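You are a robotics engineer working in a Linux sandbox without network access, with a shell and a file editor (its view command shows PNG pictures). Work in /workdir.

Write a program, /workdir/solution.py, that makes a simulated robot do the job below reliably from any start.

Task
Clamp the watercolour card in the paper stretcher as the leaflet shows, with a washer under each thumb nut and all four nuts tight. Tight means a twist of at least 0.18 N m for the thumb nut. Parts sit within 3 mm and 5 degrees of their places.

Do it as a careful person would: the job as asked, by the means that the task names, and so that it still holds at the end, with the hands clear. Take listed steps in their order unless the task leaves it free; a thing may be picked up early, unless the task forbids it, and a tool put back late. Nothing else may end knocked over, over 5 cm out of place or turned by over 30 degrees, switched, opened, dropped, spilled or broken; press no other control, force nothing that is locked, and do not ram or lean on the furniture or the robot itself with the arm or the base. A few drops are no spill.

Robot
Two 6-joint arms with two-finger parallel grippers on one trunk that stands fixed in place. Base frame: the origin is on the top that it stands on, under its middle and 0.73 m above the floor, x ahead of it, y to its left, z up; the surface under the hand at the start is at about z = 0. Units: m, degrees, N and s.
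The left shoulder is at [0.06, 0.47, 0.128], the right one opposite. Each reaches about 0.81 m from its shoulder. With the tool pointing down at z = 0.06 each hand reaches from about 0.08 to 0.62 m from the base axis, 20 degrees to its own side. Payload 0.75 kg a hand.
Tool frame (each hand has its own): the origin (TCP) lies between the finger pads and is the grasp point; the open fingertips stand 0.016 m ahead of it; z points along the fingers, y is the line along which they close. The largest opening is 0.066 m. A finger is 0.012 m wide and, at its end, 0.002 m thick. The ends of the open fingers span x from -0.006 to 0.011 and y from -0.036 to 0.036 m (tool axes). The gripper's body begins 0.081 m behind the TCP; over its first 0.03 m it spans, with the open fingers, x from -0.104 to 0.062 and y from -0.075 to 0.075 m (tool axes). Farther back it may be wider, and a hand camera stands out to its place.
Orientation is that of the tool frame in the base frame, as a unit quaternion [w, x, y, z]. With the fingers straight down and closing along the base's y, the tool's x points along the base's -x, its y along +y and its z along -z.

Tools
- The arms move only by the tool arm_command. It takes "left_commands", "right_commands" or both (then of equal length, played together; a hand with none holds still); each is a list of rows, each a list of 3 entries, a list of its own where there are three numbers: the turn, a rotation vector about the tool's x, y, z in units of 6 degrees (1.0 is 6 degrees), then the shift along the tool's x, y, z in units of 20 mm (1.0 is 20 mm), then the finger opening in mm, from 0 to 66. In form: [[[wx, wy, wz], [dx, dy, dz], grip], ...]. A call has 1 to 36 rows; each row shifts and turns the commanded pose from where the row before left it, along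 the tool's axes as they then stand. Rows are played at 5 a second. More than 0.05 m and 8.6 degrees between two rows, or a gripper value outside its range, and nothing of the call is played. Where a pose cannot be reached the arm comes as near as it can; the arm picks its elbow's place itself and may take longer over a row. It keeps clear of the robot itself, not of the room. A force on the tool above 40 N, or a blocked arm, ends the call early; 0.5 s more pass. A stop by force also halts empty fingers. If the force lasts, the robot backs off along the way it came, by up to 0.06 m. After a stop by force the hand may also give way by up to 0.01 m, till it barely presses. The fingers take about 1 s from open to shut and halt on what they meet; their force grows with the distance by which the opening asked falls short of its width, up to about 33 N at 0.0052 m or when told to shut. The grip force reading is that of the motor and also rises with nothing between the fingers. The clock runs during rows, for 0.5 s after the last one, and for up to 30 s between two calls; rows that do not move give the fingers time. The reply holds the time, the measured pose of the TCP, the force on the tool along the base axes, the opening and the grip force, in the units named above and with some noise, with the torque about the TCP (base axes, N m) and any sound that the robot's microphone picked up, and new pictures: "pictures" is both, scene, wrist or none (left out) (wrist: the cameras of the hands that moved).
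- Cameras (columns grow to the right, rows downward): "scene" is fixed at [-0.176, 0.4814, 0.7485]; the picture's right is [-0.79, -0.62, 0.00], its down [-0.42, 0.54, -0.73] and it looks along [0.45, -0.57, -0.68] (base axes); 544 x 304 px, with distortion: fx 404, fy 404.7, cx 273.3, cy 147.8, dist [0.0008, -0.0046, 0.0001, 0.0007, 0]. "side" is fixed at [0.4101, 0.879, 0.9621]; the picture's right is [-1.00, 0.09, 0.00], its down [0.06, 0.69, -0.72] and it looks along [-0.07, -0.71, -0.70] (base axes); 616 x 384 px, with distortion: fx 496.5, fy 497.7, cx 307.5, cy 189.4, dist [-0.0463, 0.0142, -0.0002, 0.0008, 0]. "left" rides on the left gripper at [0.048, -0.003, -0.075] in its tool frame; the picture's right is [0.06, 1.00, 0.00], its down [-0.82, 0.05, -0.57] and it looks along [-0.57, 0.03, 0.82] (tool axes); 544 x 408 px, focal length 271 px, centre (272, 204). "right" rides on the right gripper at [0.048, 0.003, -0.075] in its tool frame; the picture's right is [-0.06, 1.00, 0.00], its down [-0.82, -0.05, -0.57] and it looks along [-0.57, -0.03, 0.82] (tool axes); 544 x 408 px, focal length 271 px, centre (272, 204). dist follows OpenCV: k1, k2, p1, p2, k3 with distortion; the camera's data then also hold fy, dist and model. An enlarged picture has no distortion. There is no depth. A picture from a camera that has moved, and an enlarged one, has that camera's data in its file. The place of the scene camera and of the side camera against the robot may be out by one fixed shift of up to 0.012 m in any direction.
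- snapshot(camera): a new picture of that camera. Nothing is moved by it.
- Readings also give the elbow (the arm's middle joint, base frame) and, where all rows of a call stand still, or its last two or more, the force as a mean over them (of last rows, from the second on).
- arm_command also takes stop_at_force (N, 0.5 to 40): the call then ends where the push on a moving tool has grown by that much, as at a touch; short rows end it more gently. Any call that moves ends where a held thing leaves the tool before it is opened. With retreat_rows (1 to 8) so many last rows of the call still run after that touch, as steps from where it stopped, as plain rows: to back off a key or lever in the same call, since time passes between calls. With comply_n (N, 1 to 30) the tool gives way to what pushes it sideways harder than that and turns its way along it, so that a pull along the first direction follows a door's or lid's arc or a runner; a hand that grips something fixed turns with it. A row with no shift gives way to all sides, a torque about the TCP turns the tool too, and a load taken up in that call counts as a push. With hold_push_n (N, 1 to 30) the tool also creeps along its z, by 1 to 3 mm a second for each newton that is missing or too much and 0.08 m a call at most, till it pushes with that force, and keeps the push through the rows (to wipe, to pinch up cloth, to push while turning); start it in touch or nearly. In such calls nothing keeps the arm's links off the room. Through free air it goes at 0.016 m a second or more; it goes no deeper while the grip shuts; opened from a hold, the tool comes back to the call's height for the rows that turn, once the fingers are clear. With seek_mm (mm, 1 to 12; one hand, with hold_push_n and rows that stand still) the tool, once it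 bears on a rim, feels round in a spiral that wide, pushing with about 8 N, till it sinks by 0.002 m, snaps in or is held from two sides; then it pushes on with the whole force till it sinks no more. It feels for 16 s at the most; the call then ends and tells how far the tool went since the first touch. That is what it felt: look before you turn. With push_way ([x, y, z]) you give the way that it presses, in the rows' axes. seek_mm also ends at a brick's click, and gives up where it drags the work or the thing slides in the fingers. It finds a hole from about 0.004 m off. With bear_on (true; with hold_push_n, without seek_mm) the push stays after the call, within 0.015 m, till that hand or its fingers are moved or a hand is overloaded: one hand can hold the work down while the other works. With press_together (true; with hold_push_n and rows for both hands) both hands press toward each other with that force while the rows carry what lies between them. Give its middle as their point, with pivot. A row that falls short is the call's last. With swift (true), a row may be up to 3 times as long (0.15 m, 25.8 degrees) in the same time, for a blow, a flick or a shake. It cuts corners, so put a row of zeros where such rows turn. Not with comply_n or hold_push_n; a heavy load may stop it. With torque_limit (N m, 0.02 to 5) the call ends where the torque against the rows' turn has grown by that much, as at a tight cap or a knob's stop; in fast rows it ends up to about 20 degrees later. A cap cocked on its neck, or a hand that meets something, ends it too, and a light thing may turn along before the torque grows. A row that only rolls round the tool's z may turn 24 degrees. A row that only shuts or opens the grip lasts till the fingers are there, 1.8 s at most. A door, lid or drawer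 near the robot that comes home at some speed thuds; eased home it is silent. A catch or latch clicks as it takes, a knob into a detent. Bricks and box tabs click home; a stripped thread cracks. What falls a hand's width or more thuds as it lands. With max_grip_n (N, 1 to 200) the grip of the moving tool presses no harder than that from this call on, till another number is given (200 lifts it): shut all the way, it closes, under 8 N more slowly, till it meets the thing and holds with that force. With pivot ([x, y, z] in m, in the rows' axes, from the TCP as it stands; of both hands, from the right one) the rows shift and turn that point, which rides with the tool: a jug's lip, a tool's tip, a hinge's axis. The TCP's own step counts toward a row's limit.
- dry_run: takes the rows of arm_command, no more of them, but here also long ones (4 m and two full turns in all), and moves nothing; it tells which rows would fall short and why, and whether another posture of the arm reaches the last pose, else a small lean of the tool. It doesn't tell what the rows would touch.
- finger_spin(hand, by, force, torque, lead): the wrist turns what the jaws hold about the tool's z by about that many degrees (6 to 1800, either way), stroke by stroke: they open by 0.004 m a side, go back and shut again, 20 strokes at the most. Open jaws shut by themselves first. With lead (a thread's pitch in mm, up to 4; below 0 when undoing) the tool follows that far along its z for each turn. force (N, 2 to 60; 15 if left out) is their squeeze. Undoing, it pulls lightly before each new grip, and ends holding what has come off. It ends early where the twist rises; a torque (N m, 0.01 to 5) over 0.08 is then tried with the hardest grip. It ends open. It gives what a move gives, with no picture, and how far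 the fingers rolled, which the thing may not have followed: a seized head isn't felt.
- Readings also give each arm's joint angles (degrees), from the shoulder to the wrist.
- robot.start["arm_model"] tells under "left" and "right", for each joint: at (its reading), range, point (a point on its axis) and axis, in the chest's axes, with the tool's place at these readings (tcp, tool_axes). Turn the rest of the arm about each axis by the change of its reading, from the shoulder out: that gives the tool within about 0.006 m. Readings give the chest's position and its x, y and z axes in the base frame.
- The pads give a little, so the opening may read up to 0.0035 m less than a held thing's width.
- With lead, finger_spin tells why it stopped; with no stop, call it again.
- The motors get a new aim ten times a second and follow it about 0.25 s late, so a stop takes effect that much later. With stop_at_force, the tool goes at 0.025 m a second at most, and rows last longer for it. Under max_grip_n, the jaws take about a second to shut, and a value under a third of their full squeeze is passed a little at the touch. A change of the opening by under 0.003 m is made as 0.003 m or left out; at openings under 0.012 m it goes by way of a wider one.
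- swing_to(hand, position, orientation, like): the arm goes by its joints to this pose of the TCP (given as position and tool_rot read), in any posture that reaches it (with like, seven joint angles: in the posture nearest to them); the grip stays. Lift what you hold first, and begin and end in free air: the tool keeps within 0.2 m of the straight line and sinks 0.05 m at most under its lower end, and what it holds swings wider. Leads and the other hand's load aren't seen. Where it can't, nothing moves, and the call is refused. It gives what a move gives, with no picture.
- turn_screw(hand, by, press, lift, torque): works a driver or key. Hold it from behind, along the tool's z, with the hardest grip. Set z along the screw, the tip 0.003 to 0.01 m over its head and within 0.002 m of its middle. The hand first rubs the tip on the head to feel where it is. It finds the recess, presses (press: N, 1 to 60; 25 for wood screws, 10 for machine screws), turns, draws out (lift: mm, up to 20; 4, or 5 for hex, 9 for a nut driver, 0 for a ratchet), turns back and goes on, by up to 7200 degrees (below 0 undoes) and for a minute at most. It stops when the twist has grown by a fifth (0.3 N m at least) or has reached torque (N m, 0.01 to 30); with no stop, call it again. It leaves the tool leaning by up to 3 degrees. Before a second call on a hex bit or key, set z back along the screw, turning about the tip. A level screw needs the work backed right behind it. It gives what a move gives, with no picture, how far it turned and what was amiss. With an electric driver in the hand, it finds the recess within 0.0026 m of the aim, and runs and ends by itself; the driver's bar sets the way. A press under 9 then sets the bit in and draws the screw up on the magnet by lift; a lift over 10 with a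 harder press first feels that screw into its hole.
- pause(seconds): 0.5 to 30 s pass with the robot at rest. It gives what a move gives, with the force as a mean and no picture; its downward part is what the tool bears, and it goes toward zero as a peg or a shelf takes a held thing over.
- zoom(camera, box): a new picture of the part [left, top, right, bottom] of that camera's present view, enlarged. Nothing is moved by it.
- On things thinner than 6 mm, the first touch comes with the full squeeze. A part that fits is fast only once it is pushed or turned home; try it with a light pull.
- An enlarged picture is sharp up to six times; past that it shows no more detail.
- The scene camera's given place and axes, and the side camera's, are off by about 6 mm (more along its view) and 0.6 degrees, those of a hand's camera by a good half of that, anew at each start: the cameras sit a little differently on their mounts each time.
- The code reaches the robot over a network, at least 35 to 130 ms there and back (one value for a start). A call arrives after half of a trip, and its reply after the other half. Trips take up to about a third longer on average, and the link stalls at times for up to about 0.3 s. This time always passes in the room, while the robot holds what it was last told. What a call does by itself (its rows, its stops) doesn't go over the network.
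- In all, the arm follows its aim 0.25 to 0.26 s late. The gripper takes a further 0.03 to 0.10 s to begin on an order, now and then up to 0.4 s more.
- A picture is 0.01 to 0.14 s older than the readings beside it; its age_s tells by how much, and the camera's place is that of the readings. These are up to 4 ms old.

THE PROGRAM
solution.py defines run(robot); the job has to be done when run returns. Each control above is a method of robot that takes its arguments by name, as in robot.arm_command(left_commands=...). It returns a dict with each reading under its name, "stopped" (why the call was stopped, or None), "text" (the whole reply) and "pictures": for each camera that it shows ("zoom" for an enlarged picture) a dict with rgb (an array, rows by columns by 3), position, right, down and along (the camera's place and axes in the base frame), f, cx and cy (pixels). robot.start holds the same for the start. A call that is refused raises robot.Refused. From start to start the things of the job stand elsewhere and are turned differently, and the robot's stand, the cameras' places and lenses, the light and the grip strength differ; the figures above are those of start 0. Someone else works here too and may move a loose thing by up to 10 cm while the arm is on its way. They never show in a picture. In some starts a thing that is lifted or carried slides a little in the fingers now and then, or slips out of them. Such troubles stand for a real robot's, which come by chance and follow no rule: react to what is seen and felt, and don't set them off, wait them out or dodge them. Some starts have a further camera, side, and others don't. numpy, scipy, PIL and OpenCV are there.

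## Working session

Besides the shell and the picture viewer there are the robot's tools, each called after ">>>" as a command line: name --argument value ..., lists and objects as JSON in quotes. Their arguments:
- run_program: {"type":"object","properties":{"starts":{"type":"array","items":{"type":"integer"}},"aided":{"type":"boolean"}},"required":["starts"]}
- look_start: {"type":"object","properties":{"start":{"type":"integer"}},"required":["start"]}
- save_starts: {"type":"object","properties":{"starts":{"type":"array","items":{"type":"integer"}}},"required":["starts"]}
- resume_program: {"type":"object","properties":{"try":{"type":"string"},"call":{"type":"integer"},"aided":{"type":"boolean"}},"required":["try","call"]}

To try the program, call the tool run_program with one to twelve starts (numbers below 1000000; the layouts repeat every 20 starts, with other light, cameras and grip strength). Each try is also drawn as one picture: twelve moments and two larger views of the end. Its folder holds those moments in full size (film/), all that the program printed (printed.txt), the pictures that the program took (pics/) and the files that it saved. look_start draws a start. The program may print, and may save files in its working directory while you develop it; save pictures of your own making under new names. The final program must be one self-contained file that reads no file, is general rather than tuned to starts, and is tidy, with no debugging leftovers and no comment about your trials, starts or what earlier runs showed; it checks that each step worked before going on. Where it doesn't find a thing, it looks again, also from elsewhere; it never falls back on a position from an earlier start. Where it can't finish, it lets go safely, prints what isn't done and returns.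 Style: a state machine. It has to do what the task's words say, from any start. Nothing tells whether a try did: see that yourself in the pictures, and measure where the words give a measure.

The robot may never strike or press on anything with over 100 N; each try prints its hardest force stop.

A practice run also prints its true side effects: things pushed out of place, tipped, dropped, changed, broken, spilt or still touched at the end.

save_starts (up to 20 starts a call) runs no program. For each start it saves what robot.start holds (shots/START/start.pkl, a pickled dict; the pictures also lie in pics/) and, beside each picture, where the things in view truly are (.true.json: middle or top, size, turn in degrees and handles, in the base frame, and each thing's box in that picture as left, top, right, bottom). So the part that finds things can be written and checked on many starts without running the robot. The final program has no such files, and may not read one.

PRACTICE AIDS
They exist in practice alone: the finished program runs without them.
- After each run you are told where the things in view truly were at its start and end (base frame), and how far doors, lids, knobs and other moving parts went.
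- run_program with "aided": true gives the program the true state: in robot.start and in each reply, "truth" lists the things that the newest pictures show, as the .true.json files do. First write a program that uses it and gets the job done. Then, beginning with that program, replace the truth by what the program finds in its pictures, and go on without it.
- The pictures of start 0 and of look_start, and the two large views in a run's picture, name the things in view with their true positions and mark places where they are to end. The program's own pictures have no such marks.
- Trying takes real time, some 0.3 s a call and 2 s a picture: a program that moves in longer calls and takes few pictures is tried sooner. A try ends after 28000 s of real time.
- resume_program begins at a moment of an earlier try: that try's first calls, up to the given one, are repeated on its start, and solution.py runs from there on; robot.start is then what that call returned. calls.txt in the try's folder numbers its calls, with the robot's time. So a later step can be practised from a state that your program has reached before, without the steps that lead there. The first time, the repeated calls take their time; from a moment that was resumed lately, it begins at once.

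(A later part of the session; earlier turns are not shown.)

```bash
cd /workdir && cat dev/xjob.py dev/xlib.py dev/dbg.py dev/x9.py dev/build.py dev/off.py; ls runs
```

```text
import sys; sys.path.insert(0,'/workdir/dev')
from dbg import *
import truth,os,glob,traceback
NAME={'card':'watercolour card','long bar':'long clamp bar','short bar':'short clamp bar','washer':'washer','thumb nut':'thumb nut'}
G={}
def dump(job):
    cell=job.cell;n=cell.robot.n
    d=dict(base=cell.base,base0=G['base0'],fixed=cell.fixed,start=G['start'],n=n,surveys=job.surveys,
      parts=[(p.kind.name,{k:v for k,v in vars(p).items() if k!='kind'}) for p in cell.parts],
      arms={a.name:dict(errors=a.calibration.errors,cov=a.calibration.covariance,part=cell.parts.index(a.part) if a.part else None,
         **{k:getattr(a,k) for k in('opening','command','anchored','bias','way','sightings','grip','width','joints')}) for a in cell.arms})
    d['start']=os.path.abspath('log.pkl') if G['path'] is None else G['path']
    pickle.dump(d,open(f'ck_{n:03d}_{cell.robot.t:.1f}.pkl','wb'))
def restore(robot):
    K=truth.start_number();path=sorted(glob.glob(f'/workdir/runs/*_start{K}/ck_*_{robot.start["time_s"]:.1f}.pkl'))[-1];say('resumed',path)
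    d=pickle.load(open(path,'rb'));now=robot.start;G['path']=d['start'];G['base0']=d['base0']
    robot.start=G['start']=pickle.load(open(d['start'],'rb'))[2];job=Job(robot);cell=job.cell;robot.n=d['n'];job.calibrated=list(cell.arms)
    cell.base=d['base'];cell.fixed=d['fixed'];job.surveys=d['surveys']
    for n,v in d['parts']:
        p=Part([k for k in KINDS if k.name==n][0],v['place']);vars(p).update(v);cell.parts.append(p)
    for a in cell.arms:
        s=dict(d['arms'][a.name]);a.calibration.errors=s.pop('errors');a.calibration.covariance=s.pop('cov');i=s.pop('part')
        a.note(now);vars(a).update(s);a.part=None if i is None else cell.parts[i]
    return job
def true(arm,tag='',part=None,place=None):
    part=part or arm.part;place=arm.tool@arm.grip if place is None else place
    W=G['base0']@inverse(pose([0.36,truth.yb(truth.start_number()),BASE_TOP]))
    T=[t for t in arm.reply.get('truth') or [] if t['name']==NAME[part.kind.name]]
    if not T: return f'   {tag} #{arm.robot.n}'
    q=apply(inverse(W),place[:3,3]);t=min(T,key=lambda t:np.linalg.norm(q-t['centre']))
    yaw='' if part.kind.radius else 'dyaw %.1f'%wrap(heading(W[:3,:3].T@place[:3,0])-t['yaw'],90)
    return f"   {tag} TRUE err {(1000*(q-t['centre'])).round(1)} {yaw} tilt {angle_between(place[:3,2],UP):.0f}/{t['tilt']} {t['centre']} #{arm.robot.n}"
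def enter(job,state):
    watchdog()
    if job.cell.base is not None and 'base0' not in G: G['base0']=job.cell.base
    if state==job.choose or state==job.tighten: dump(job)
    p=job.part
    return f"[{job.robot.n} t={job.robot.t:.0f} r={time.time()-G['t0']:.0f} c={time.process_time():.0f}] {state.__name__.upper()} "+(f"{p.kind.name} {(p.place[:3,3]*1000).round()}" if p and state.__name__ in('inspect',) else '')
def run(robot):
    robot=Log(robot);G['t0']=time.time();G['path']=None;G['start']=robot.start
    try:
        if robot.start['time_s']>0: job=restore(robot);job.run(job.choose)
        else: job=Job(robot);job.run(job.locate)
        say('END',[(p.kind.name,p.done) for p in job.cell.parts if not p.done],job.setbacks)
    except Exception: say(traceback.format_exc());raise
import sys; sys.path.insert(0,'/workdir/dev')
from dbg import *
import truth,os,traceback
NAME={'card':'watercolour card','long bar':'long clamp bar','short bar':'short clamp bar','washer':'washer','thumb nut':'thumb nut'}
def dump(cell,tag,**more):
    d=dict(base=cell.base,start=START[0],n=cell.robot.n,more=more,
      parts=[(p.kind.name,{k:v for k,v in vars(p).items() if k!='kind'}) for p in cell.parts],
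      arms={a.name:dict(errors=a.calibration.errors,cov=a.calibration.covariance,part=cell.parts.index(a.part) if a.part else None,
         **{k:getattr(a,k) for k in('opening','command','anchored','bias','way','sightings','grip','width','joints')}) for a in cell.arms})
    pickle.dump(d,open(f'ck_{tag}.pkl','wb'));say('CHECKPOINT',tag,'call',cell.robot.n)
START=[None]
def restore(robot,path):
    d=pickle.load(open(path,'rb'));now=robot.start;robot.start=START[0]=d['start'];cell=Cell(robot);robot.n=d['n']
    cell.base=d['base'];cell.fixed=surroundings(cell.base)
    for n,v in d['parts']:
        p=Part([k for k in KINDS if k.name==n][0],v['place']);vars(p).update(v);cell.parts.append(p)
    for a in cell.arms:
        s=dict(d['arms'][a.name]);a.calibration.errors=s.pop('errors');a.calibration.covariance=s.pop('cov');i=s.pop('part')
        a.note(now);vars(a).update(s);a.part=None if i is None else cell.parts[i]
    return cell,d['more']
def prepare(robot):
    cell=Cell(robot);st=START[0]=robot.start
    fixed=[View(st['pictures'][c],white_gains(st['pictures'][c]['rgb'])) for c in('scene','side') if c in st['pictures']]
    cell.base=find_base(fixed+[a.view() for a in cell.arms]);cell.fixed=surroundings(cell.base)
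    views=[]
    for a in cell.arms:
        shots=cell.calibrate(a);say(a.name,shots is not None,max(a.calibration.miss(s) for s in a.sightings))
        views+=[a.view(s) for s in shots or []]
    Lookout(cell).survey(views);dump(cell,'survey')
    return cell
def report(cell,arm,kind,place,tag=''):
    W=cell.base@inverse(pose([0.36,truth.yb(truth.start_number()),BASE_TOP]))
    T=[t for t in arm.reply.get('truth') or [] if t['name']==NAME[kind.name]]
    if not T: return say('   TRUE',tag,'unseen')
    q=apply(inverse(W),place[:3,3]);t=min(T,key=lambda t:np.linalg.norm(q-t['centre']))
    say('   TRUE',tag,kind.name,'est-true',1000*(q-t['centre']),'yaw %.1f/%.1f'%(wrap(heading(W[:3,:3].T@place[:3,0]),180),wrap(t['yaw'],180)),'tilt %.1f/%s'%(angle_between(place[:3,2],UP),t['tilt']),t['centre'],'call',cell.robot.n)
"""dev helpers used inside experiments"""
import pickle,sys,time,numpy as np,cv2
np.set_printoptions(precision=2,suppress=True,linewidth=220)
T0=time.time();LIMIT=[2700]
def watchdog():
    if time.time()-T0>LIMIT[0]: say('WATCHDOG');raise RuntimeError('watchdog')
class Log:
    """logs calls without the rgb arrays (they are in pics/)"""
    def __init__(s,robot,name='log.pkl'):
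        s.r=robot;s.start=robot.start;s.Refused=robot.Refused;s.n=0;s.t=robot.start['time_s']
        s.f=open(name,'wb');pickle.dump(('start',{},dict(robot.start)),s.f);s.f.flush()
    def __getattr__(s,name):
        fn=getattr(s.r,name)
        def call(**k):
            watchdog();out=fn(**k);s.n+=1;s.t=out.get('time_s',s.t)
            o=dict(out)
            if o.get('pictures'): o['pictures']={c:{**{a:b for a,b in p.items() if a!='rgb'},'png':cv2.imencode('.png',np.asarray(p['rgb']),[cv2.IMWRITE_PNG_COMPRESSION,1])[1]} for c,p in o['pictures'].items()}
            pickle.dump((name,k,o),s.f);s.f.flush()
            return out
        return call
_f=None
def say(*a):
    global _f
    if _f is None:_f=open('out.txt','w')
    print(*a,file=_f,flush=True)
def mm(d): return np.r_[np.degrees(d[:3]),1000*d[3:]]
def extra(o): return [l for l in o['text'].split('\n') if not l.startswith(('left_','right_','chest','time_s')) and 'joints allow' not in l]
# stress test: first nut is pulled until the pads slip
_pull=Tightener.pull
def pull(self,arm,friction):
    t=_pull(self,arm,friction)
    if t>self.ENOUGH and not G.get('stressed'):
        G['stressed']=1;start=arm.tool[:3,3]
        for k in range(22):
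            c=arm.roll(4,4,rest=3,look=True);say('   more',c,'%.2f'%(arm.torque[2]-friction),1000*(arm.tool[:3,3]-start),'gap %.1f'%(1000*arm.gap),[(t['centre'],t['yaw']) for t in arm.reply.get('truth') or [] if t['name']=='thumb nut' and t['centre'][2]>.05],[l for l in extra(arm.reply) if 'truth' not in l and 'picture' not in l])
            if c or np.linalg.norm(arm.tool[:3,3]-start)>.004: break
    return t
Tightener.pull=pull
"""build.py [extra.py ...] [--lib|--final]: dev/src/*.py (+ extras) -> dev/S.py and solution.py"""
import glob,sys
src=''.join(open(f).read() for f in sorted(glob.glob('/workdir/dev/src/*.py')))
src=src.rstrip('\n')+'\n'
open('/workdir/dev/S.py','w').write(src+'\ndef say(*a): pass\ndef true(*a,**k): return ""\ndef mm(d): return np.r_[np.degrees(d[:3]),1000*d[3:]]\n')
if '--final' in sys.argv:
    out=''.join(l for l in src.splitlines(True) if not l.strip().startswith('say('))
    compile(out,'solution.py','exec');open('/workdir/solution.py','w').write(out)
elif '--lib' not in sys.argv:
    open('/workdir/solution.py','w').write(src+''.join('\n\n'+open(f).read() for f in sys.argv[1:]))
"""offline helpers: rebuild shots from a run folder"""
import sys,pickle,time,glob; sys.path.insert(0,'/workdir/dev')
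from S import *; import S; from rd import load,folder; from viz import *; from mont import mont; from dbg import mm; import truth
np.set_printoptions(precision=2,suppress=True,linewidth=220)
class Fake:
    def __init__(s,start): s.start=start
def with_rgb(run,i,o):
    d=folder(run)
    for c,p in (o.get('pictures') or {}).items():
        if 'png' in p: p['rgb']=cv2.imdecode(p['png'],1)
        if 'rgb' not in p: p['rgb']=cv2.imread(f'{d}/pics/{i:03d}_{c}.png')[...,::-1].copy()
    return o
def shot_of(arm,run,L,i):
    arm.note(with_rgb(run,i,L[i][2]));return arm.shot()
def cell_from(d):
    cell=Cell(Fake(d['start']));cell.base=d['base'];cell.fixed=surroundings(cell.base,[a.chain.shoulder for a in cell.arms])
    for a in cell.arms:a.calibration.errors=d['cal'][a.name]
    return cell
def save(ims,cols,w=None): mont(ims,cols,'/workdir/dev/m.png',w)
def cell_ck(run,tag='survey'):
    d=pickle.load(open(folder(run)+f'/ck_{tag}.pkl','rb'));cell=Cell(Fake(d['start']));cell.base=d['base'];cell.fixed=surroundings(cell.base,[a.chain.shoulder for a in cell.arms])
    for a in cell.arms:a.calibration.errors=d['arms'][a.name]['errors'];a.calibration.covariance=d['arms'][a.name]['cov'];a.sightings=d['arms'][a.name]['sightings']
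    for n,v in d['parts']:
        p=Part([k for k in KINDS if k.name==n][0],v['place']);vars(p).update(v);cell.parts.append(p)
    return cell
def view_at(cell,run,L,i):
    o=L[i][2];c=[c for c in (o.get('pictures') or {}) if c in('left','right')]
    if not c: return None,None
    a=getattr(cell,c[0]);return a,a.view(shot_of(a,run,L,i))
def ortho(view,base,z,x0,x1,y0,y1,res):
    xs=np.arange(x1,x0,-res);ys=np.arange(y1,y0,-res)
    P=apply(base,np.stack([*np.meshgrid(xs,ys,indexing='ij'),np.full((len(xs),len(ys)),z-BASE_TOP)],-1))
    px=view.project(P);im=np.ascontiguousarray(np.clip(view.sample(view.image,px),0,255)[...,::-1].astype(np.uint8))*view.shows(px)[...,None].astype(np.uint8)
    for v in np.arange(np.ceil(x0/.05)*.05,x1,.05): cv2.line(im,(0,int((x1-v)/res)),(8,int((x1-v)/res)),(0,0,255),1);cv2.putText(im,'%.0f'%(v*1000),(10,int((x1-v)/res)+4),0,.35,(0,0,255),1)
    for v in np.arange(np.ceil(y0/.05)*.05,y1,.05): cv2.line(im,(int((y1-v)/res),0),(int((y1-v)/res),8),(0,0,255),1);cv2.putText(im,'%.0f'%(v*1000),(int((y1-v)/res)-10,20),0,.35,(0,0,255),1)
    return im
def job_at(run,n):
    """cell from the checkpoint of a job run at call n; L indexed by absolute call number"""
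    d=pickle.load(open(sorted(glob.glob(folder(run)+f'/ck_{n:03d}_*.pkl'))[0],'rb'))
    cell=Cell(Fake(pickle.load(open(d['start'],'rb'))[2]));cell.base=d['base'];cell.fixed=d['fixed']
    for a in cell.arms:
        s=dict(d['arms'][a.name]);a.calibration.errors=s.pop('errors');a.calibration.covariance=s.pop('cov');s.pop('part');vars(a).update(s)
    for k,v in d['parts']:
        p=Part([x for x in KINDS if x.name==k][0],v['place']);vars(p).update(v);cell.parts.append(p)
    return cell
002_start0
003_start0
004_start0
005_start0
005_start3
005_start6
006_start0
006_start6
007_start0
008_start0
008_start1
009_start0
010_start0
011_start0
011_start3
012_start1
012_start11
012_start15
012_start16
013_start11
013_start12
013_start14
013_start15
014_start3
014_start6
015_start3
016_start3
017_start3
018_start3
019_start0
019_start3
019_start6
019_start8
020_start0
020_start3
020_start6
020_start8
021_start6
022_start6
023_start6
```

```bash
cd /workdir && cut -c1-330 runs/023_start6/out.txt | head -150
```

```text
resumed /workdir/runs/022_start6/ck_345_783.1.pkl
[345 t=783 r=0 c=1] CHOOSE 
[345 t=783 r=0 c=1] VERIFY 
   base 0.44 0.23 89 [ 0.   -0.   -0.32  0.17 -0.48 -0.01]
   seated? 0.87 0.86 2 [ 0.09  0.44  0.   -0.64  0.03  6.24]     TRUE err [-1.3 -0.   0.6]  tilt 0/0 [0.278, -0.171, 0.07] #347
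[347 t=788 r=2 c=1] TIGHTEN 
   stance right cost 0 lean 0
   stroke None [-1.89  0.89 -0.36] gap 23.2 [ 3.4  4.8 -0.2] 0.10 0.09     TRUE err [-0.6 -0.2  6. ]  tilt 180/0 [0.276, -0.17, 0.069] #353
   stroke None [-2.24 -1.04  0.18] gap 24.7 [0.2 1.  0. ] 0.11 0.04     TRUE err [-0.9 -1.1  6.5]  tilt 180/0 [0.276, -0.171, 0.069] #357
   stroke None [-2.23 -0.51  0.29] gap 23.0 [2.  1.7 0.1] 0.11 0.05     TRUE err [-0.9 -0.6  7.6]  tilt 180/0 [0.276, -0.171, 0.068] #361
   stroke None [-2.35 -0.52  0.37] gap 24.9 [ 1.6  1.4 -0.6] 0.08 0.11     TRUE err [-1.  -0.6  8.7]  tilt 180/0 [0.276, -0.171, 0.067] #365
   stroke None [-2.52 -1.22  0.9 ] gap 23.2 [1.2 0.2 0.2] 0.11 0.06     TRUE err [-1.2 -1.3 10.2]  tilt 180/0 [0.276, -0.171, 0.066] #369
   stroke None [-2.34 -0.82  0.98] gap 24.9 [ 0.7  0.2 -0.2] 0.06 0.11     TRUE err [-1.  -0.9 11.3]  tilt 180/0 [0.276, -0.171, 0.065] #373
   stroke None [-2.36 -0.53  1.06] gap 23.2 [ 1.4  1.4 -0.4] 0.08 0.08     TRUE err [-1.   0.4 12.4]  tilt 180/0 [0.276, -0.172, 0.064] #377
   stroke stopped in row 16 (right hand): the torque grew by the amount asked; the commanded pose is now the measured one [-2.92 -0.92  1.38] gap 23.2 [ 0.1  0.2 -0.2] -0.26 0.10     TRUE err [-1.6 -1.  12.7]  tilt 180/0 [0.276, -0.171, 0.064] #381
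   pull [ 0.    0.14  0.16  0.09 -0.16 -0.02  0.07] friction 0.08 [ 4.75 -1.78 -0.04] gap 22.6     TRUE err [ 5.4 -1.4 13.4]  tilt 180/0 [0.276, -0.171, 0.064] #392
   pull [ 0.    0.2   0.24  0.18  0.18 -0.02  0.03] friction 0.08 [ 4.26 -1.76 -0.02] gap 22.2     TRUE err [ 5.3 -1.5 12.6]  tilt 179/0 [0.276, -0.171, 0.064] #402
   pull [ 0.    0.22  0.3   0.32  0.29  0.24  0.2  -0.04] friction 0.08 [ 4.66 -1.35 -0.22] gap 23.2     TRUE err [ 4.1 -1.4 11.5]  tilt 180/0 [0.276, -0.171, 0.064] #412
   more None 0.09 [ 2.13 -0.34  0.16] gap 22.4 [([0.276, -0.171, 0.064], 87.0)] []
   more None 0.12 [ 2.85 -1.2  -0.1 ] gap 22.0 [([0.276, -0.171, 0.064], 87.0)] []
   more None 0.19 [ 3.35 -1.59  0.09] gap 22.0 [([0.276, -0.171, 0.064], 86.0)] []
   more None 0.25 [ 3.89 -2.6   0.  ] gap 21.7 [([0.276, -0.171, 0.064], 86.0)] []
[418 t=976 r=225 c=2] VERIFY 
   base 0.74 0.35 46 [-0.    0.   -0.25 -1.19  0.22  0.  ]
   seated? 0.86 0.82 2 [-0.49  0.67 -0.   -0.05 -0.92  0.64]     TRUE err [-0.4 -0.4  1. ]  tilt 1/0 [0.276, -0.171, 0.064] #420
[420 t=981 r=228 c=3] CHOOSE 
[420 t=981 r=228 c=3] INSPECT thumb nut [512. 107.  20.]
   inspect thumb nut [510.81 107.1   20.35] tilt 0 0.90 [0.9  0.91]
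[423 t=994 r=234 c=4] PLAN 
   move left cost 5 seat 3 pitch 10 [ 1.78  0.   10.96] [438.79  58.93  70.34]
[423 t=994 r=234 c=4] TAKE 
   check thumb nut 0.90 0.84 [ 0.02 -0.01 -0.   -0.05  0.03  0.32]     TRUE err [-0.4  0.   0.7]  tilt 0/0 [0.513, 0.103, 0.02] #424
   check thumb nut 0.90 0.83 [ 0.02  0.06 -0.   -0.08 -0.03  0.11]     TRUE err [-0.5  0.   0.8]  tilt 0/0 [0.513, 0.103, 0.02] #425
   at grasp [ 0.42 -0.07 -0.19  0.2   1.26 -0.81] [ 0.5 -0.2  1.5]
   check thumb nut 0.91 0.85 [-0.02 -0.02  0.   -0.19 -0.15 -0.29]     TRUE err [-0.6 -0.1  0.5]  tilt 0/0 [0.513, 0.103, 0.02] #427
   shut gap 24.5
   grip thumb nut 0.96 1.00 0.99 [ 0.57  0.01 -0.21  0.09 -0.02 -0.21] gap 24.5
   lifted TRUE err [-0.8  0.5  0.6]  tilt 1/0 [0.512, 0.105, 0.045] #429
[429 t=1004 r=242 c=4] SEAT 
   grip thumb nut 0.90 0.94 0.83 [ 0.07  0.01 -0.04  0.02 -0.01 -0.02] gap 24.5
   base 0.97 0.42 30 [ 0.   -0.   -0.24 -0.15 -0.97  0.  ]
   dab 0 [0. 0. 0. 0. 0. 0.]
   over [ 0.14 -0.1  -0.11 -0.11  0.21 -1.1 ] [ 3.6 -4.4 -1.6]
   grip thumb nut 0.86 0.87 0.78 [ 0.48  5.61 -0.18  0.02  0.01 -0.06] gap 24.5
   lower [ 3.34  3.97  0.48  0.64 -0.4  -0.17] [ 1.5 -1.7  2. ]     TRUE err [-0.3  0.   0.7]  tilt 5/5 [0.442, 0.053, 0.073] #435
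   grip thumb nut 0.86 0.91 0.68 [-0.05  0.    0.07 -0.9   0.04  0.03] gap 23.2
   lower [0.07 0.26 0.26 0.   0.25 0.01] [-3.3  2.6  1.7]     TRUE err [0.  0.7 0.9]  tilt 0/0 [0.441, 0.053, 0.07] #436
   grip thumb nut 0.87 0.91 0.70 [-0.11  0.04  0.11 -0.87  0.05 -0.02] gap 23.2
   lower [0.18 0.2  0.09 0.04 0.34 0.56] [-5.1  6.6  2.9]     TRUE err [0.  0.8 0.9]  tilt 0/0 [0.441, 0.053, 0.07] #437
[439 t=1016 r=253 c=5] VERIFY 
   base 0.91 0.85 135 [ 0.   -0.    0.12  0.38 -0.78  0.  ]
   seated? 0.85 0.82 2 [-0.05  0.08  0.    0.11  0.34  5.92]     TRUE err [0.3 0.2 0.3]  tilt 0/0 [0.441, 0.053, 0.07] #441
[441 t=1022 r=256 c=5] TIGHTEN 
   stance left cost 7 lean 0
   stroke None [ 0.51  0.79 -2.89] gap 21.5 [-5.4  3.9 -1.3] 0.11 0.07     TRUE err [0.7 0.6 3.5]  tilt 180/0 [0.441, 0.053, 0.069] #449
   stroke None [ 0.72  0.9  -1.39] gap 24.7 [-5.7  5.8 -0.4] 0.07 0.08     TRUE err [ 0.9 -0.3  6. ]  tilt 180/0 [0.441, 0.054, 0.068] #453
   stroke None [ 1.32  1.3  -1.6 ] gap 23.2 [-6.9  9.3 -0.8] 0.08 0.11     TRUE err [1.5 0.1 5.7]  tilt 180/0 [0.441, 0.054, 0.068] #458
   stroke None [ 2.82  1.1  -1.43] gap 23.2 [ 4.8 -4.6  0.5] 0.09 0.06     TRUE err [ 3.  -1.1  6.9]  tilt 180/0 [0.441, 0.055, 0.067] #463
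   stroke None [ 5.31  2.39 -1.28] gap 22.6 [-1.9  4.7 -1.4] 0.10 0.04     TRUE err [ 6.5 -1.8  8.1]  tilt 179/0 [0.44, 0.057, 0.066] #467
   stroke stopped in row 7 (left hand): the held thing left the tool; the commanded pose is now the measured one [-12.   -10.3    1.04] gap 0.0 [-2.7 -2.5  0.2] 0.09 0.09     TRUE err [-14.8 -12.5  10.4]  tilt 180/0 [0.444, 0.055, 0.066] #471
TROUBLE the fingers slid off a thumb nut
[471 t=1104 r=337 c=6] RECOVER 
[473 t=1106 r=338 c=6] CHOOSE 
[473 t=1106 r=338 c=6] VERIFY 
   base 0.83 0.00 108 [-0.   -0.   -0.1   2.47  3.17 -0.01]
   seated? 0.88 0.85 2 [-0.22 -0.08  0.    0.14  0.04  1.92]     TRUE err [-0.   0.9  0.3]  tilt 0/0 [0.444, 0.055, 0.066] #475
[475 t=1112 r=341 c=6] TIGHTEN 
   stance left cost 7 lean 0
   stroke None [-0.95 -0.03  0.91] gap 24.5 [ 3.4 -5.7  6.9] 0.12 0.07     TRUE err [-1.1  0.8 11.2]  tilt 180/0 [0.444, 0.055, 0.065] #482
   stroke None [ 0.15 -0.23  0.98] gap 23.2 [-6.4  4.7 -0.3] 0.12 0.09     TRUE err [-0.   0.6 12.3]  tilt 180/0 [0.444, 0.055, 0.064] #486
   stroke stopped in row 20 (left hand): the torque grew by the amount asked; the commanded pose is now the measured one [2.44 1.85 0.16] gap 23.2 [ 1.2 -1.3  0.5] -0.26 0.05     TRUE err [ 1.3  2.7 11.5]  tilt 180/0 [0.445, 0.055, 0.064] #491
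   pull [ 0.    0.16  0.22  0.2   0.13  0.15  0.06  0.06 -0.04  0.    0.12  0.23  0.27  0.29  0.26  0.23  0.08] friction 0.08 [-3.59 -3.18 -0.86] gap 23.6     TRUE err [-3.7 -2.6 11.2]  tilt 180/0 [0.445, 0.055, 0.064] #512
[514 t=1200 r=439 c=7] VERIFY 
   base 0.94 0.06 100 [-0.   -0.   -0.29  0.19  0.   -0.  ]
   seated? 0.87 0.83 2 [-0.08  0.2   0.    0.23 -0.21 -0.48]     TRUE err [-0.2  0.2 -0.1]  tilt 0/0 [0.445, 0.055, 0.064] #516
[516 t=1206 r=441 c=7] CHOOSE 
[516 t=1206 r=441 c=7] INSPECT thumb nut [139. 162.   9.]
   inspect thumb nut [139.16 162.54   9.78] tilt 0 0.92 [0.92 0.92]
[519 t=1219 r=447 c=8] PLAN 
   move left cost 10 seat 1 pitch 10 [ 0.91  0.   10.96] [278.69  61.99  70.32]
[519 t=1219 r=448 c=8] TAKE 
   check thumb nut 0.90 0.83 [-0.07 -0.14 -0.   -0.19 -0.17  0.28]     TRUE err [-0.2 -0.1  2.1]  tilt 0/0 [0.141, 0.158, 0.008] #521
   check thumb nut 0.88 0.75 [-0.07 -0.16 -0.    0.07 -0.1  -0.38]     TRUE err [-0.2 -0.2  1.7]  tilt 0/0 [0.141, 0.158, 0.008] #522
   at grasp [-0.03  0.31 -0.21 -0.85  0.32  0.32] [0.1 0.2 2.9]
   check thumb nut 0.88 0.71 [ 0.05 -0.2   0.   -0.07  0.2  -0.13]     TRUE err [-0.2  0.   1.5]  tilt 0/0 [0.141, 0.158, 0.008] #523
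   shut gap 24.9
   grip thumb nut 0.86 0.83 0.61 [ 0.6   0.48  0.16  0.48  0.02 -0.56] gap 24.9
   lifted TRUE err [-0.2  0.1  1.8]  tilt 1/0 [0.141, 0.16, 0.038] #525
[525 t=1233 r=454 c=8] SEAT 
   grip thumb nut 0.78 0.72 0.58 [-0.01  0.2   0.01  0.14 -0.05 -0.11] gap 24.9
   base 0.95 0.00 19 [ 0.    0.    0.1   0.22 -0.76  0.  ]
   dab 0 [0. 0. 0. 0. 0. 0.]
   over [ 0.04  0.13 -0.12 -0.46 -0.27 -0.76] [ 4.8 -7.7 -1.6]
   grip thumb nut 0.84 0.81 0.61 [ 0.07  0.19  0.01  0.17 -0.   -0.23] gap 24.9
   lower [ 0.1   0.08 -0.16 -0.17  0.    3.19] [0.  0.7 3.6]     TRUE err [-0.5  0.8  2. ]  tilt 0/1 [0.281, 0.056, 0.075] #532
   dab 1 [-0.    0.   -0.3   0.3  -0.14  0.  ]
   grip thumb nut 0.81 0.75 0.58 [-0.48  1.04 -0.11  0.3   0.03 -0.37] gap 24.9
   lower [ 1.43 -0.02  0.14 -0.24  0.77 -0.68] [-0.3  1.7 -3.2]     TRUE err [-0.3  0.4  1.6]  tilt 1/1 [0.281, 0.057, 0.081] #533
   over [ 0.05 -0.02  0.05  0.18  0.34  0.25] [ 2.2 -3.9 -1.8]
   grip thumb nut 0.85 0.82 0.62 [ 0.24 -0.37  0.04 -0.04  0.01  0.08] gap 24.9
   lower [-0.77 -0.03  0.07  0.28 -1.06  5.07] [ 1.5 -1.2  8. ]     TRUE err [0.2 0.6 1.9]  tilt 1/2 [0.281, 0.055, 0.077] #537
   dab 2 [-0.    0.    0.26  0.1   0.72 -0.  ]
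   grip thumb nut 0.83 0.80 0.59 [-0.16 -0.35 -0.03 -0.14  0.    0.19] gap 24.9
   lower [-0.18 -0.23 -0.05  0.04 -1.04  1.22] [ 1.5 -3.8 -1.2]     TRUE err [-0.2  0.4  1.5]  tilt 0/2 [0.281, 0.056, 0.083] #538
   over [ 0.18  0.07  0.1  -0.98  2.2  -0.96] [ 4.3 -8.3 -1.1]
   grip thumb nut 0.85 0.77 0.62 [-1.28 -4.21 -0.33 -1.46  0.03  1.58] gap 24.9
   lower [-3.08 -3.05  0.08 -0.04 -0.66 -0.85] [-1.   0.9  1.3]     TRUE err [ 0.7 -1.2 -0. ]  tilt 4/2 [0.28, 0.058, 0.073] #546
   grip thumb nut 0.84 0.80 0.60 [-0.15  1.47 -0.02  0.05  0.03 -0.  ] gap 24.9
   lower [ 1.02  0.63 -0.03 -0.24  0.11  0.81] [ 0.5 -2.6  5.3]     TRUE err [-0.5  0.6  1.6]  tilt 1/0 [0.281, 0.057, 0.07] #547
   grip thumb nut 0.84 0.81 0.61 [ 0.05  1.6   0.01  0.1   0.01 -0.08] gap 24.9
   lower [ 1.19  0.94 -0.02 -0.37 -0.23  1.6 ] [-3.6  7.7 -2.7]     TRUE err [-0.7  0.3  1.9]  tilt 2/0 [0.281, 0.057, 0.07] #548
[550 t=1264 r=481 c=10] VERIFY 
   base 0.89 0.85 147 [ 0.    0.   -0.16  0.24 -0.04  0.01]
   seated? 0.86 0.86 2 [-0.5   0.   -0.    0.02  0.22  6.18]     TRUE err [0.2 0.2 0.5]  tilt 0/0 [0.281, 0.057, 0.07] #552
[552 t=1271 r=484 c=10] TIGHTEN 
   stance left cost 0 lean 0
   stroke None [-0.44  0.31 -3.28] gap 21.3 [-1.1 -0.9  1.2] 0.10 0.07     TRUE err [-0.3  0.3  3.1]  tilt 180/0 [0.281, 0.057, 0.069] #557
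   stroke None [ 3.87 -1.68  0.33] gap 23.2 [ 1.8 -3.3 -1.2] 0.12 0.10     TRUE err [ 4.  -1.7  6.7]  tilt 179/0 [0.281, 0.057, 0.069] #563
   stroke None [ 0.87 -0.08  0.41] gap 24.7 [ 0.2 -0.3  2.9] 0.07 0.05     TRUE err [ 1.1 -0.1  7.7]  tilt 180/0 [0.281, 0.057, 0.068] #568
   stroke None [ 1.27 -0.28 -0.49] gap 23.0 [ 1.3 -0.4  2.9] 0.05 0.05     TRUE err [ 1.4 -0.3  7.8]  tilt 180/0 [0.281, 0.057, 0.067] #572
   stroke None [ 3.26 -1.78 -1.34] gap 23.0 [ 0.6  0.9 -0.1] 0.10 0.05     TRUE err [ 3.4 -1.8  8. ]  tilt 180/0 [0.281, 0.057, 0.066] #576
   stroke None [ 0.87 -0.49 -1.69] gap 24.9 [ 0.5  0.2 -0.1] 0.10 0.05     TRUE err [ 1.  -0.5  8.6]  tilt 180/0 [0.281, 0.057, 0.065] #580
   stroke None [ 0.27 -0.59 -2.07] gap 23.2 [ 0.9 -0.9  0.3] 0.13 0.10     TRUE err [ 0.4 -0.6  9.3]  tilt 180/0 [0.281, 0.057, 0.064] #584
   stroke stopped in row 18 (left hand): the torque grew by the amount asked; the commanded pose is now the measured one [ 0.45  2.   -2.05] gap 23.2 [ 0.6 -0.7  0.6] -0.22 0.07     TRUE err [0.6 3.  9.3]  tilt 179/0 [0.281, 0.056, 0.064] #588
   pull [0.   0.2  0.24 0.27 0.31 0.38] friction 0.06 [-0.4  -1.1   0.39] gap 23.8     TRUE err [-0.2 -0.4 10.4]  tilt 180/0 [0.281, 0.056, 0.064] #598
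[600 t=1412 r=613 c=11] VERIFY 
   base 0.93 0.81 56 [-0.    0.   -0.04 -0.22 -0.3   0.  ]
   seated? 0.89 0.87 2 [0.11 0.04 0.   0.05 0.23 0.07]     TRUE err [0.1 0.9 0.4]  tilt 0/0 [0.281, 0.056, 0.064] #602
[602 t=1418 r=615 c=11] CHOOSE 
[602 t=1418 r=615 c=11] INSPECT thumb nut [175. 246.   9.]
   inspect thumb nut [174.01 245.45   9.62] tilt 0 0.91 [0.91 0.9 ]
[604 t=1428 r=619 c=12] PLAN 
   move left cost 37 seat None pitch 10 [ 0.91  0.   10.96] [225.93  48.89  21.83]
[604 t=1428 r=619 c=12] TAKE 
   check thumb nut 0.88 0.74 [-0.17 -0.07 -0.    0.15 -0.17 -0.34]     TRUE err [-0.1 -0.2  1.3]  tilt 0/0 [0.176, 0.241, 0.008] #605
   check thumb nut 0.87 0.72 [-0.28 -0.14 -0.   -0.06 -0.13 -0.08]     TRUE err [-0.2 -0.3  1.2]  tilt 0/0 [0.176, 0.241, 0.008] #606
   at grasp [ 0.1   0.15  0.24  1.22 -0.03  0.03] [ 0.3 -0.9  2.1]
   check thumb nut 0.87 0.71 [-0.23 -0.14 -0.   -0.23  0.3  -0.33]     TRUE err [-0.4  0.   0.9]  tilt 0/0 [0.176, 0.241, 0.008] #607
   shut gap 24.3
   grip thumb nut 0.84 0.82 0.59 [-0.31  0.42  0.01 -0.25  0.06 -1.63] gap 24.3
   lifted TRUE err [-0.2  0.4  1.8]  tilt 1/0 [0.177, 0.242, 0.038] #609
[609 t=1436 r=624 c=13] PUT_DOWN 
   grip thumb nut 0.86 0.84 0.61 [ 0.05  0.42 -0.02  0.19 -0.05 -0.42] gap 23.2
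   put down TRUE err [-0.7  0.4  2.4]  tilt 0/2 [0.229, 0.044, 0.02] #612
[614 t=1445 r=630 c=13] INSPECT thumb nut [226.  49.  22.]
   inspect thumb nut [226.92  48.47  21.65] tilt 0 0.90 [0.89 0.91]
[616 t=1454 r=635 c=15] PLAN 
   move right cost 7 seat 2 pitch 0 [ 1.  0. 11.] [ 439.45 -167.59   70.34]
[616 t=1454 r=635 c=15] TAKE 
   check thumb nut 0.89 0.77 [ 0.19 -0.09  0.   -0.54 -0.31 -0.49]     TRUE err [-0.7 -0.2  1.2]  tilt 0/0 [0.229, 0.044, 0.02] #619
```

```bash
cd /workdir && cat dev/src/20_shapes.py dev/src/75_plan.py
```

```text
# ---------------------------------------------------------------- shapes of the parts

class Shape:
    """A rigid thing as points on its edges, and as boxes and upright cylinders that hide things.

    Each point carries the normals of the two faces that meet there.
    """

    def __init__(self, colour):
        self.colour = colour
        self.points = np.zeros((0, 3))
        self.first = np.zeros((0, 3))
        self.second = np.zeros((0, 3))
        self.weights = np.zeros(0)
        self.boxes = []
        self.cylinders = []

    def add(self, points, first, second, weight):
        count = len(points)
        self.points = np.r_[self.points, points]
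        self.first = np.r_[self.first, np.broadcast_to(first, (count, 3))]
        self.second = np.r_[self.second, np.broadcast_to(second, (count, 3))]
        self.weights = np.r_[self.weights, [weight] * count]

    def line(self, start, end, first, second, pitch, weight=1.0):
        start, end = np.array(start, float), np.array(end, float)
        count = max(1, round(np.linalg.norm(end - start) / pitch))
        share = (np.arange(count)[:, None] + 0.5) / count
        self.add(start + share * (end - start), first, second, weight)

    def ring(self, centre, radius, facing, count, hole=False, weight=1.0):
        angles = 2 * np.pi * (np.arange(count) + 0.5) / count
        outward = np.c_[np.cos(angles), np.sin(angles), np.zeros(count)]
        self.add(centre + radius * outward, facing * UP, -outward if hole else outward, weight)

    def prism(self, outline, half_width, pitch, foot=1.0):
        """The edges of an anticlockwise outline in (x, z), drawn out along y."""
        corners = [np.array([x, 0.0, z]) for x, z in outline]
        side = np.array([0.0, 1.0, 0.0])
        for before, here, after in zip(corners[-1:] + corners, corners, corners[1:] + corners[:1]):
            last, face = np.cross(unit(here - before), -side), np.cross(unit(after - here), -side)
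            for sign in (-1, 1):
                offset = sign * half_width * side
                self.line(here + offset, after + offset, face, sign * side, pitch,
                          foot if face[2] < -0.5 else 1.0)
            if last @ (after - here) < 0:
                self.line(here - half_width * side, here + half_width * side, last, face,
                          min(pitch, half_width / 4), foot if min(last[2], face[2]) < -0.5 else 1.0)

    def box(self, centre, half):
        self.boxes.append((np.array(centre, float), np.array(half, float)))

    def hides(self, eye, points):
        """Which points lie behind the solid as seen from the eye (all in the shape's frame)."""
        way = points - eye
        way = np.where(np.abs(way) < 1e-9, 1e-9, way)
        hidden = np.zeros(len(points), bool)
        for centre, half in self.boxes:
            low, high = (centre - half + SKIN - eye) / way, (centre + half - SKIN - eye) / way
            enter, leave = np.minimum(low, high).max(1), np.maximum(low, high).min(1)
            hidden |= (enter < leave) & (enter < 1) & (leave > 0)
        for x, y, radius, bottom, top, _ in self.cylinders:
            start = eye[:2] - (x, y)
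            square = (way[:, :2] ** 2).sum(1)
            middle = -(way[:, :2] @ start) / square
            room = middle ** 2 - (start @ start - (radius - SKIN) ** 2) / square
            half = np.sqrt(np.maximum(room, 0))
            low, high = (bottom + SKIN - eye[2]) / way[:, 2], (top - SKIN - eye[2]) / way[:, 2]
            enter = np.maximum(middle - half, np.minimum(low, high))
            leave = np.minimum(middle + half, np.maximum(low, high))
            hidden |= (room > 0) & (enter < leave) & (enter < 1) & (leave > 0)
        return hidden

    def edges(self, eye):
        """The edge points that the eye sees: place, direction, way into the face, and kind."""
        sight = eye - self.points
        sight /= np.linalg.norm(sight, axis=1)[:, None]
        one, two = (self.first * sight).sum(1), (self.second * sight).sum(1)
        inward = -np.where((one > two)[:, None], self.second, self.first)
        crease = np.minimum(one, two) > 0.03
        keep = np.maximum(one, two) > 0.1
        found = [self.points, np.cross(self.first, self.second), inward, crease, self.weights]
        found = [part[keep] for part in found]
        for x, y, radius, bottom, top, outlined in self.cylinders:
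            flat = np.r_[eye[:2] - (x, y), 0.0]
            if not outlined or np.linalg.norm(flat) < 1.5 * radius:
                continue
            count = max(2, round((top - bottom) / 0.002))
            heights = bottom + (top - bottom) * (np.arange(count) + 0.5) / count
            for sign in (-1, 1):
                out = turn(sign * UP * np.arccos(radius / np.linalg.norm(flat))) @ unit(flat)
                extra = [np.array([x, y, 0.0]) + radius * out + heights[:, None] * UP,
                         np.tile(UP, (count, 1)), np.tile(-out, (count, 1)),
                         np.zeros(count, bool), np.ones(count)]
                found = [np.concatenate(pair) for pair in zip(found, extra)]
        found[3] = found[3] | self.hides(eye, 2 * (found[0] - 0.001 * found[2]) - eye)
        seen = ~self.hides(eye, found[0])
        return [part[seen] for part in found]


def slab_shape(half, top, bottom, colour, pitch, foot=0.3):
    shape = Shape(colour)
    shape.prism([(-half[0], bottom), (half[0], bottom), (half[0], top), (-half[0], top)], half[1], pitch, foot)
    shape.box([0, 0, (top + bottom) / 2], [half[0], half[1], (top - bottom) / 2])
    return shape


def base_shape():
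    """Origin in the middle of the top face, the long side along y."""
    shape = slab_shape(BASE_HALF, 0.0, -BASE_THICK, "wood", 0.005)
    shape.boxes = []
    shape.box([0, 0, -BASE_THICK / 2 - CARD_THICK], [*BASE_HALF, BASE_THICK / 2 - CARD_THICK])
    for x, y, _ in STUDS:
        shape.cylinders.append((x, y, STUD_RADIUS, 0.0, STUD_HEIGHT, False))
    return shape


def bar_shape(span, colour, tabs):
    """Origin in the middle, the holes along x; tabs is +1 with the end tabs flush on top, else -1."""
    end, step, half = span / 2 + BAR_WIDTH / 2, span / 2 - BAR_WIDTH / 2 - LAP_PLAY, BAR_THICK / 2
    outline = [(-end, -half), (end, -half), (end, 0), (step, 0), (step, half),
               (-step, half), (-step, 0), (-end, 0)]
    if tabs > 0:
        outline = [(-x, -z) for x, z in outline]
    shape = Shape(colour)
    shape.prism(outline, BAR_WIDTH / 2 - BEVEL, 0.005, 0.4)
    shape.box([0, 0, 0], [step, BAR_WIDTH / 2, half])
    shape.box([0, 0, tabs * half / 2], [end, BAR_WIDTH / 2, half / 2])
    for x in (-span / 2, span / 2):
        for facing in (-1, 1):
            centre = np.array([x, 0, (tabs + facing) * half / 2])
            shape.ring(centre, BAR_HOLE, facing, 14, hole=True)
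    return shape


def nut_shape():
    """Origin in the middle of its height, the boss downward."""
    shape = Shape("brass")
    top, neck = NUT_HEIGHT / 2, NUT_HEIGHT / 2 - NUT_HEAD
    shape.ring(top * UP, NUT_RADIUS, 1, 48)
    shape.ring(neck * UP, NUT_RADIUS, -1, 48, weight=0.7)
    shape.ring(-top * UP, NUT_BOSS, -1, 28, weight=0.7)
    shape.ring(top * UP, NUT_HOLE, 1, 20, hole=True)
    shape.ring(-top * UP, NUT_HOLE, -1, 20, hole=True)
    shape.cylinders = [(0, 0, NUT_RADIUS, neck, top, True), (0, 0, NUT_BOSS, -top, neck, True)]
    return shape


def washer_shape():
    shape = Shape("dark")
    half = WASHER_THICK / 2
    for facing in (-1, 1):
        shape.ring(facing * half * UP, WASHER_RADIUS, facing, 48)
        shape.ring(facing * half * UP, WASHER_HOLE, facing, 20, hole=True, weight=0.5)
    shape.cylinders = [(0, 0, WASHER_RADIUS, -half, half, True)]
    return shape


def finger_edges(gap, side):
    """In the tool's frame: the two corners of a fingertip, and the ways its outline runs back from them."""
    near, far = np.array([0.0083, side * gap / 2, TIP_SEEN]), np.array([-0.0017, side * gap / 2, TIP_SEEN])
    return near, far, np.array([0.2, side * 0.44, -1.0]), np.array([-0.36, side * 0.1, -1.0])


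def fingers_shape(gap):
    shape = Shape("black")
    for side in (-1, 1):
        near, far, back, inner = finger_edges(gap, side)
        corner = near + side * 0.00146 * LEFT
        pad = unit([0, -side, -0.1])
        shape.line(near, far, pad, UP, 0.0005)
        shape.line(corner, corner + 0.02 * back, unit([1, 0, 0.2]), unit([0, side, 0.44]), 0.001)
        shape.line(far, far + 0.045 * inner, pad, unit([-1, 0, 0.36]), 0.002)
    return shape


@lru_cache(64)
def hand_cloud(gap):
    """Points all over the gripper in the tool's frame, and how much room each stands for."""
    points, pads = [], []
    for depth in (0, 0.002, 0.005, 0.009, 0.014, 0.02, 0.028, 0.038, 0.05, 0.065, 0.08):
        for x in np.linspace(-0.002 - 0.36 * depth, 0.0085 + 0.3 * depth, 4):
            for y in (0.1 * depth, 0.002 + 0.44 * depth):
                points += [(x, side * (gap / 2 + y), TIP - depth) for side in (-1, 1)]
                pads += [0.06 * depth] * 2
    for z in (-0.081, -0.111):
        for x in np.linspace(-0.104, 0.062, 10):
            for y in np.linspace(-0.075, 0.075, 9):
                points.append((x, y, z))
                pads.append(0.007)
    return np.array(points), np.array(pads)


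# ---------------------------------------------------------------- choosing arms and grips

def way_out(tool):
    """The steepest way up that runs along the pads; straight back if they lie nearly level."""
    roll = tool[..., 2:3, 1]
    return np.where(np.abs(roll) < 0.65, (UP - roll * tool[..., :3, 1]) / np.sqrt(1.0001 - roll ** 2), -tool[..., :3, 2])


def tidied(kind, place):
    """A measured pose without the slight lean that is only noise; round parts get a level y axis."""
    axis = place[:3, 2] * (np.sign(place[2, 2]) if kind is WASHER else 1)
    level = {WASHER: 14, NUT: 7}.get(kind, 2.5)
    for upright in (UP, -UP):
        axis = upright if angle_between(axis, upright) < level else axis
    if not kind.radius:
        return pose(place[:3, 3], swing(place[:3, 2], axis) @ place[:3, :3])
    return pose(place[:3, 3], about(UP, heading(axis)) @ about(LEFT, angle_between(axis, UP)))


def cheapest(options, default=None):
    return min(options, key=lambda option: option[0], default=default)


class Move:
    """One arm takes a part in one grip and brings it to a goal: a seat, a place to rest, or the other hand."""

    def __init__(self, cost, arm, grip, twin, goal, seat=None, aloft=False):
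        self.cost, self.arm, self.grip, self.twin = cost, arm, grip, twin
        self.goal, self.seat, self.aloft = goal, seat, aloft


class Planner:
    """Finds the least awkward way to get a part to a free seat, or to a place on the way there."""

    RELAY = 20

    def __init__(self, cell):
        self.cell = cell

    def hold(self, arm, kind, place, grip, solids, limit=np.inf, rise=HOVER, lowest=-0.6):
        """The cost and the twin of the best pose in which an arm has a part at a place; inf if none beats the limit."""
        tools = place @ kind.twins @ inverse(grip.place)
        best = (np.inf, None)
        if tools[:, 2, 2].min() > lowest:
            return best
        above = tools.copy()
        above[:, :3, 3] += rise * way_out(tools)
        costs = np.array([1, 0.5]) @ arm.strain(np.r_[tools, above]).reshape(2, -1)
        costs += np.where(tools[:, 2, 2] > lowest, np.inf, 6 * np.arccos(-0.9999 * tools[:, 2, 2]) + 20 * abs(tools[:, 2, 1]))
        points, pads = hand_cloud(round(grip.width + FINGER_ROOM, 3))
        for index in np.argsort(costs):
            if costs[index] >= min(limit, best[0] - 2):
                break
            hand, way = apply(tools[index], points), way_out(tools[index])
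            if clearance(solids, hand + 0.002 * (kind is WASHER) * way, pads) > 0.0002:
                tight = ramp(clearance(solids, hand + 0.007 * way, pads), 0.005, 0)
                best = cheapest([best, (costs[index] + 12 * tight, kind.twins[index])])
        return best

    def seat_goals(self, kind):
        """Where a part is let go at each free seat."""
        return [(0, shifted(self.cell.base @ kind.seats[seat], kind.drop * UP), seat) for seat in self.cell.free_seats(kind)]

    def carry(self, part, goals, grips, limit=np.inf):
        """The best move to one of the goals, which are given as (cost, place, seat); or None."""
        kind, solids, best = part.kind, self.cell.solids(part), None
        giver = self.cell.holder(part)
        around = {"solids": solids + giver.solids(), "lowest": 0.5} if giver else {"solids": solids}
        for grip, arm in product(grips, self.cell.arms):
            if arm is not giver and goals and grip.cost + goals[0][0] < limit:
                taking, twin = self.hold(arm, kind, part.place, grip, limit=limit - grip.cost - goals[0][0], **around)
                for cost, goal, seat in goals:
                    cost += grip.cost + taking + self.cell.whim()
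                    if cost < limit:
                        cost += self.hold(arm, kind, goal, grip, solids, limit - cost)[0]
                    if cost < limit:
                        best, limit = Move(cost, arm, grip, twin, goal, seat), cost
        return best

    def seating_grips(self, part, arm, grips):
        """Those of the grips in which an arm can seat a part, as (cost, arm, grip), the best first."""
        solids, goals = self.cell.solids(part), self.seat_goals(part.kind)
        options = [(grip.cost + min(self.hold(arm, part.kind, goal, grip, solids)[0] for _, goal, _ in goals), arm, grip)
                   for grip in grips]
        return sorted((option for option in options if option[0] < np.inf), key=lambda option: option[0])

    def rests(self, part, stances, onward):
        """The best free and flat places to lay a part in some stance, for one of (cost, arm, grip) to follow."""
        cell, kind, solids, spots, goals = self.cell, part.kind, self.cell.solids(part), [], []
        for x, y, (level, cost) in product(np.arange(-0.225, 0.12, 0.03), np.arange(-0.3, 0.36, 0.02),
                                           ((BOARD_TOP, 0), (0, 3), (BASE_TOP, 15))):
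            spot = apply(cell.base, (x, y, level - BASE_TOP))
            if clearance(solids, spot[None] + 0.03 * UP) > 0.024 and clearance(cell.fixed, spot[None] - 0.002 * UP) < 0:
                spots.append((cost + 20 * np.linalg.norm(spot - part.place[:3, 3]), spot))
        for (cost, spot), stance in product(sorted(spots, key=lambda option: option[0]), stances):
            axes, cost = cell.base[:3, :3] @ stance, cost + self.RELAY
            place = pose(spot - (kind.cloud @ axes.T)[:, 2].min() * UP, axes)
            worst = further = goals[15][0] - cost if len(goals) > 15 else np.inf
            for extra, arm, grip in onward:
                if extra < further:
                    further = min(further, extra + self.hold(arm, kind, place, grip, solids, further - extra)[0])
            outline = (kind.cloud * (1 + 0.005 / kind.size)) @ axes.T * (1, 1, 0) + spot
            if (further < worst and clearance(solids, outline + 0.005 * UP) > 0.003
                    and all(clearance(cell.fixed, point[None]) < 0 for point in outline[::6] - 0.002 * UP)):
                goals.append((cost + further, shifted(place, 0.0015 * UP), None))
                goals.sort(key=lambda goal: goal[0])
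        return goals[:24]

    def meeting(self, part):
        """A move that holds a bar out in the air, so that the other hand can take it by another face."""
        cell, kind, pairs = self.cell, part.kind, []
        points, pads = hand_cloud(round(BAR_WIDTH + FINGER_ROOM, 3))
        for giver in cell.arms:
            takes = [(grip.cost, grip, *self.hold(giver, kind, part.place, grip, cell.solids(part))) for grip in kind.grips]
            takes = sorted((take for take in takes if take[2] < np.inf), key=lambda take: take[0] + take[2])
            puts = self.seating_grips(part, cell.other(giver), kind.grips)
            for (own, first, taking, twin), (putting, _, second), other in product(takes[:40], puts[:40], kind.twins):
                tools = inverse(first.place), other @ inverse(second.place)
                if clearance(hand_solids(tools[0]), apply(tools[1], points), pads) > 0.012:
                    pairs.append((own + taking + putting, giver, first, twin, tools))
        best = None
        for cost, giver, grip, twin, tools in sorted(pairs, key=lambda pair: pair[0])[:20]:
            for y, yaw, roll in product((-0.05, 0, 0.05), range(0, 360, 45), range(0, 360, 45)):
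                place = pose((cell.base[0, 3] - 0.03, y, 0.18), about(UP, yaw) @ about(AHEAD, roll))
                hands = [(arm, place @ tool) for arm, tool in zip((giver, cell.other(giver)), tools)]
                if all(tool[2, 2] < 0.1 and tool[1, 2] * arm.chain.side < 0.1 for arm, tool in hands):
                    total = cost + sum(arm.strain(tool) for arm, tool in hands)
                    if total < (best.cost if best else np.inf):
                        best = Move(total, giver, grip, twin, place, aloft=True)
        return best

    def relay(self, part, stances, onward, limit=np.inf):
        """A move to a place of rest. A nut may be let go a little askew, and then tips into its stance."""
        goals = self.rests(part, stances, onward)
        move = self.carry(part, goals, part.kind.grips, limit)
        if move or part.kind is not NUT or limit < np.inf:
            return move
        askew = [(cost, shifted(place @ pose(axes=axes), 0.002 * UP), None)
                 for cost, place, _ in goals[:8] for axes in tipped([(18, 8)])]
        return self.carry(part, askew, part.kind.grips)

    def plan(self, part):
        """The next move of a bar, washer or nut. A nut can only be seated when held nearly along its axis."""
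        kind = part.kind
        seating = [grip for grip in kind.grips if grip.place[2, 2] < (-0.97 if kind is NUT else -0.5)]
        move = self.carry(part, self.seat_goals(kind), seating)
        if self.cell.holder(part) or (move and move.cost < self.RELAY + 20):
            return move
        onward = [option for arm in self.cell.arms for option in self.seating_grips(part, arm, seating[:40])[:3]]
        if part.place[2, 2] > -0.5:
            stances = [np.eye(3)] if kind.radius else [np.eye(3), about(UP, 90)]
            move = self.relay(part, stances, onward, move.cost - 5 if move else np.inf) or move
        if move or kind is WASHER:
            return move
        if kind is not NUT:
            return self.meeting(part)
        onward = [(0, arm, grip) for arm, grip in product(self.cell.arms, kind.grips)
                  if abs(angle_between(grip.place[:3, 2], -UP) - 45) < 1 and grip.cost < 8]
        return self.relay(part, [about(UP, yaw) @ about(LEFT, 90) for yaw in range(0, 360, 45)], onward)
```

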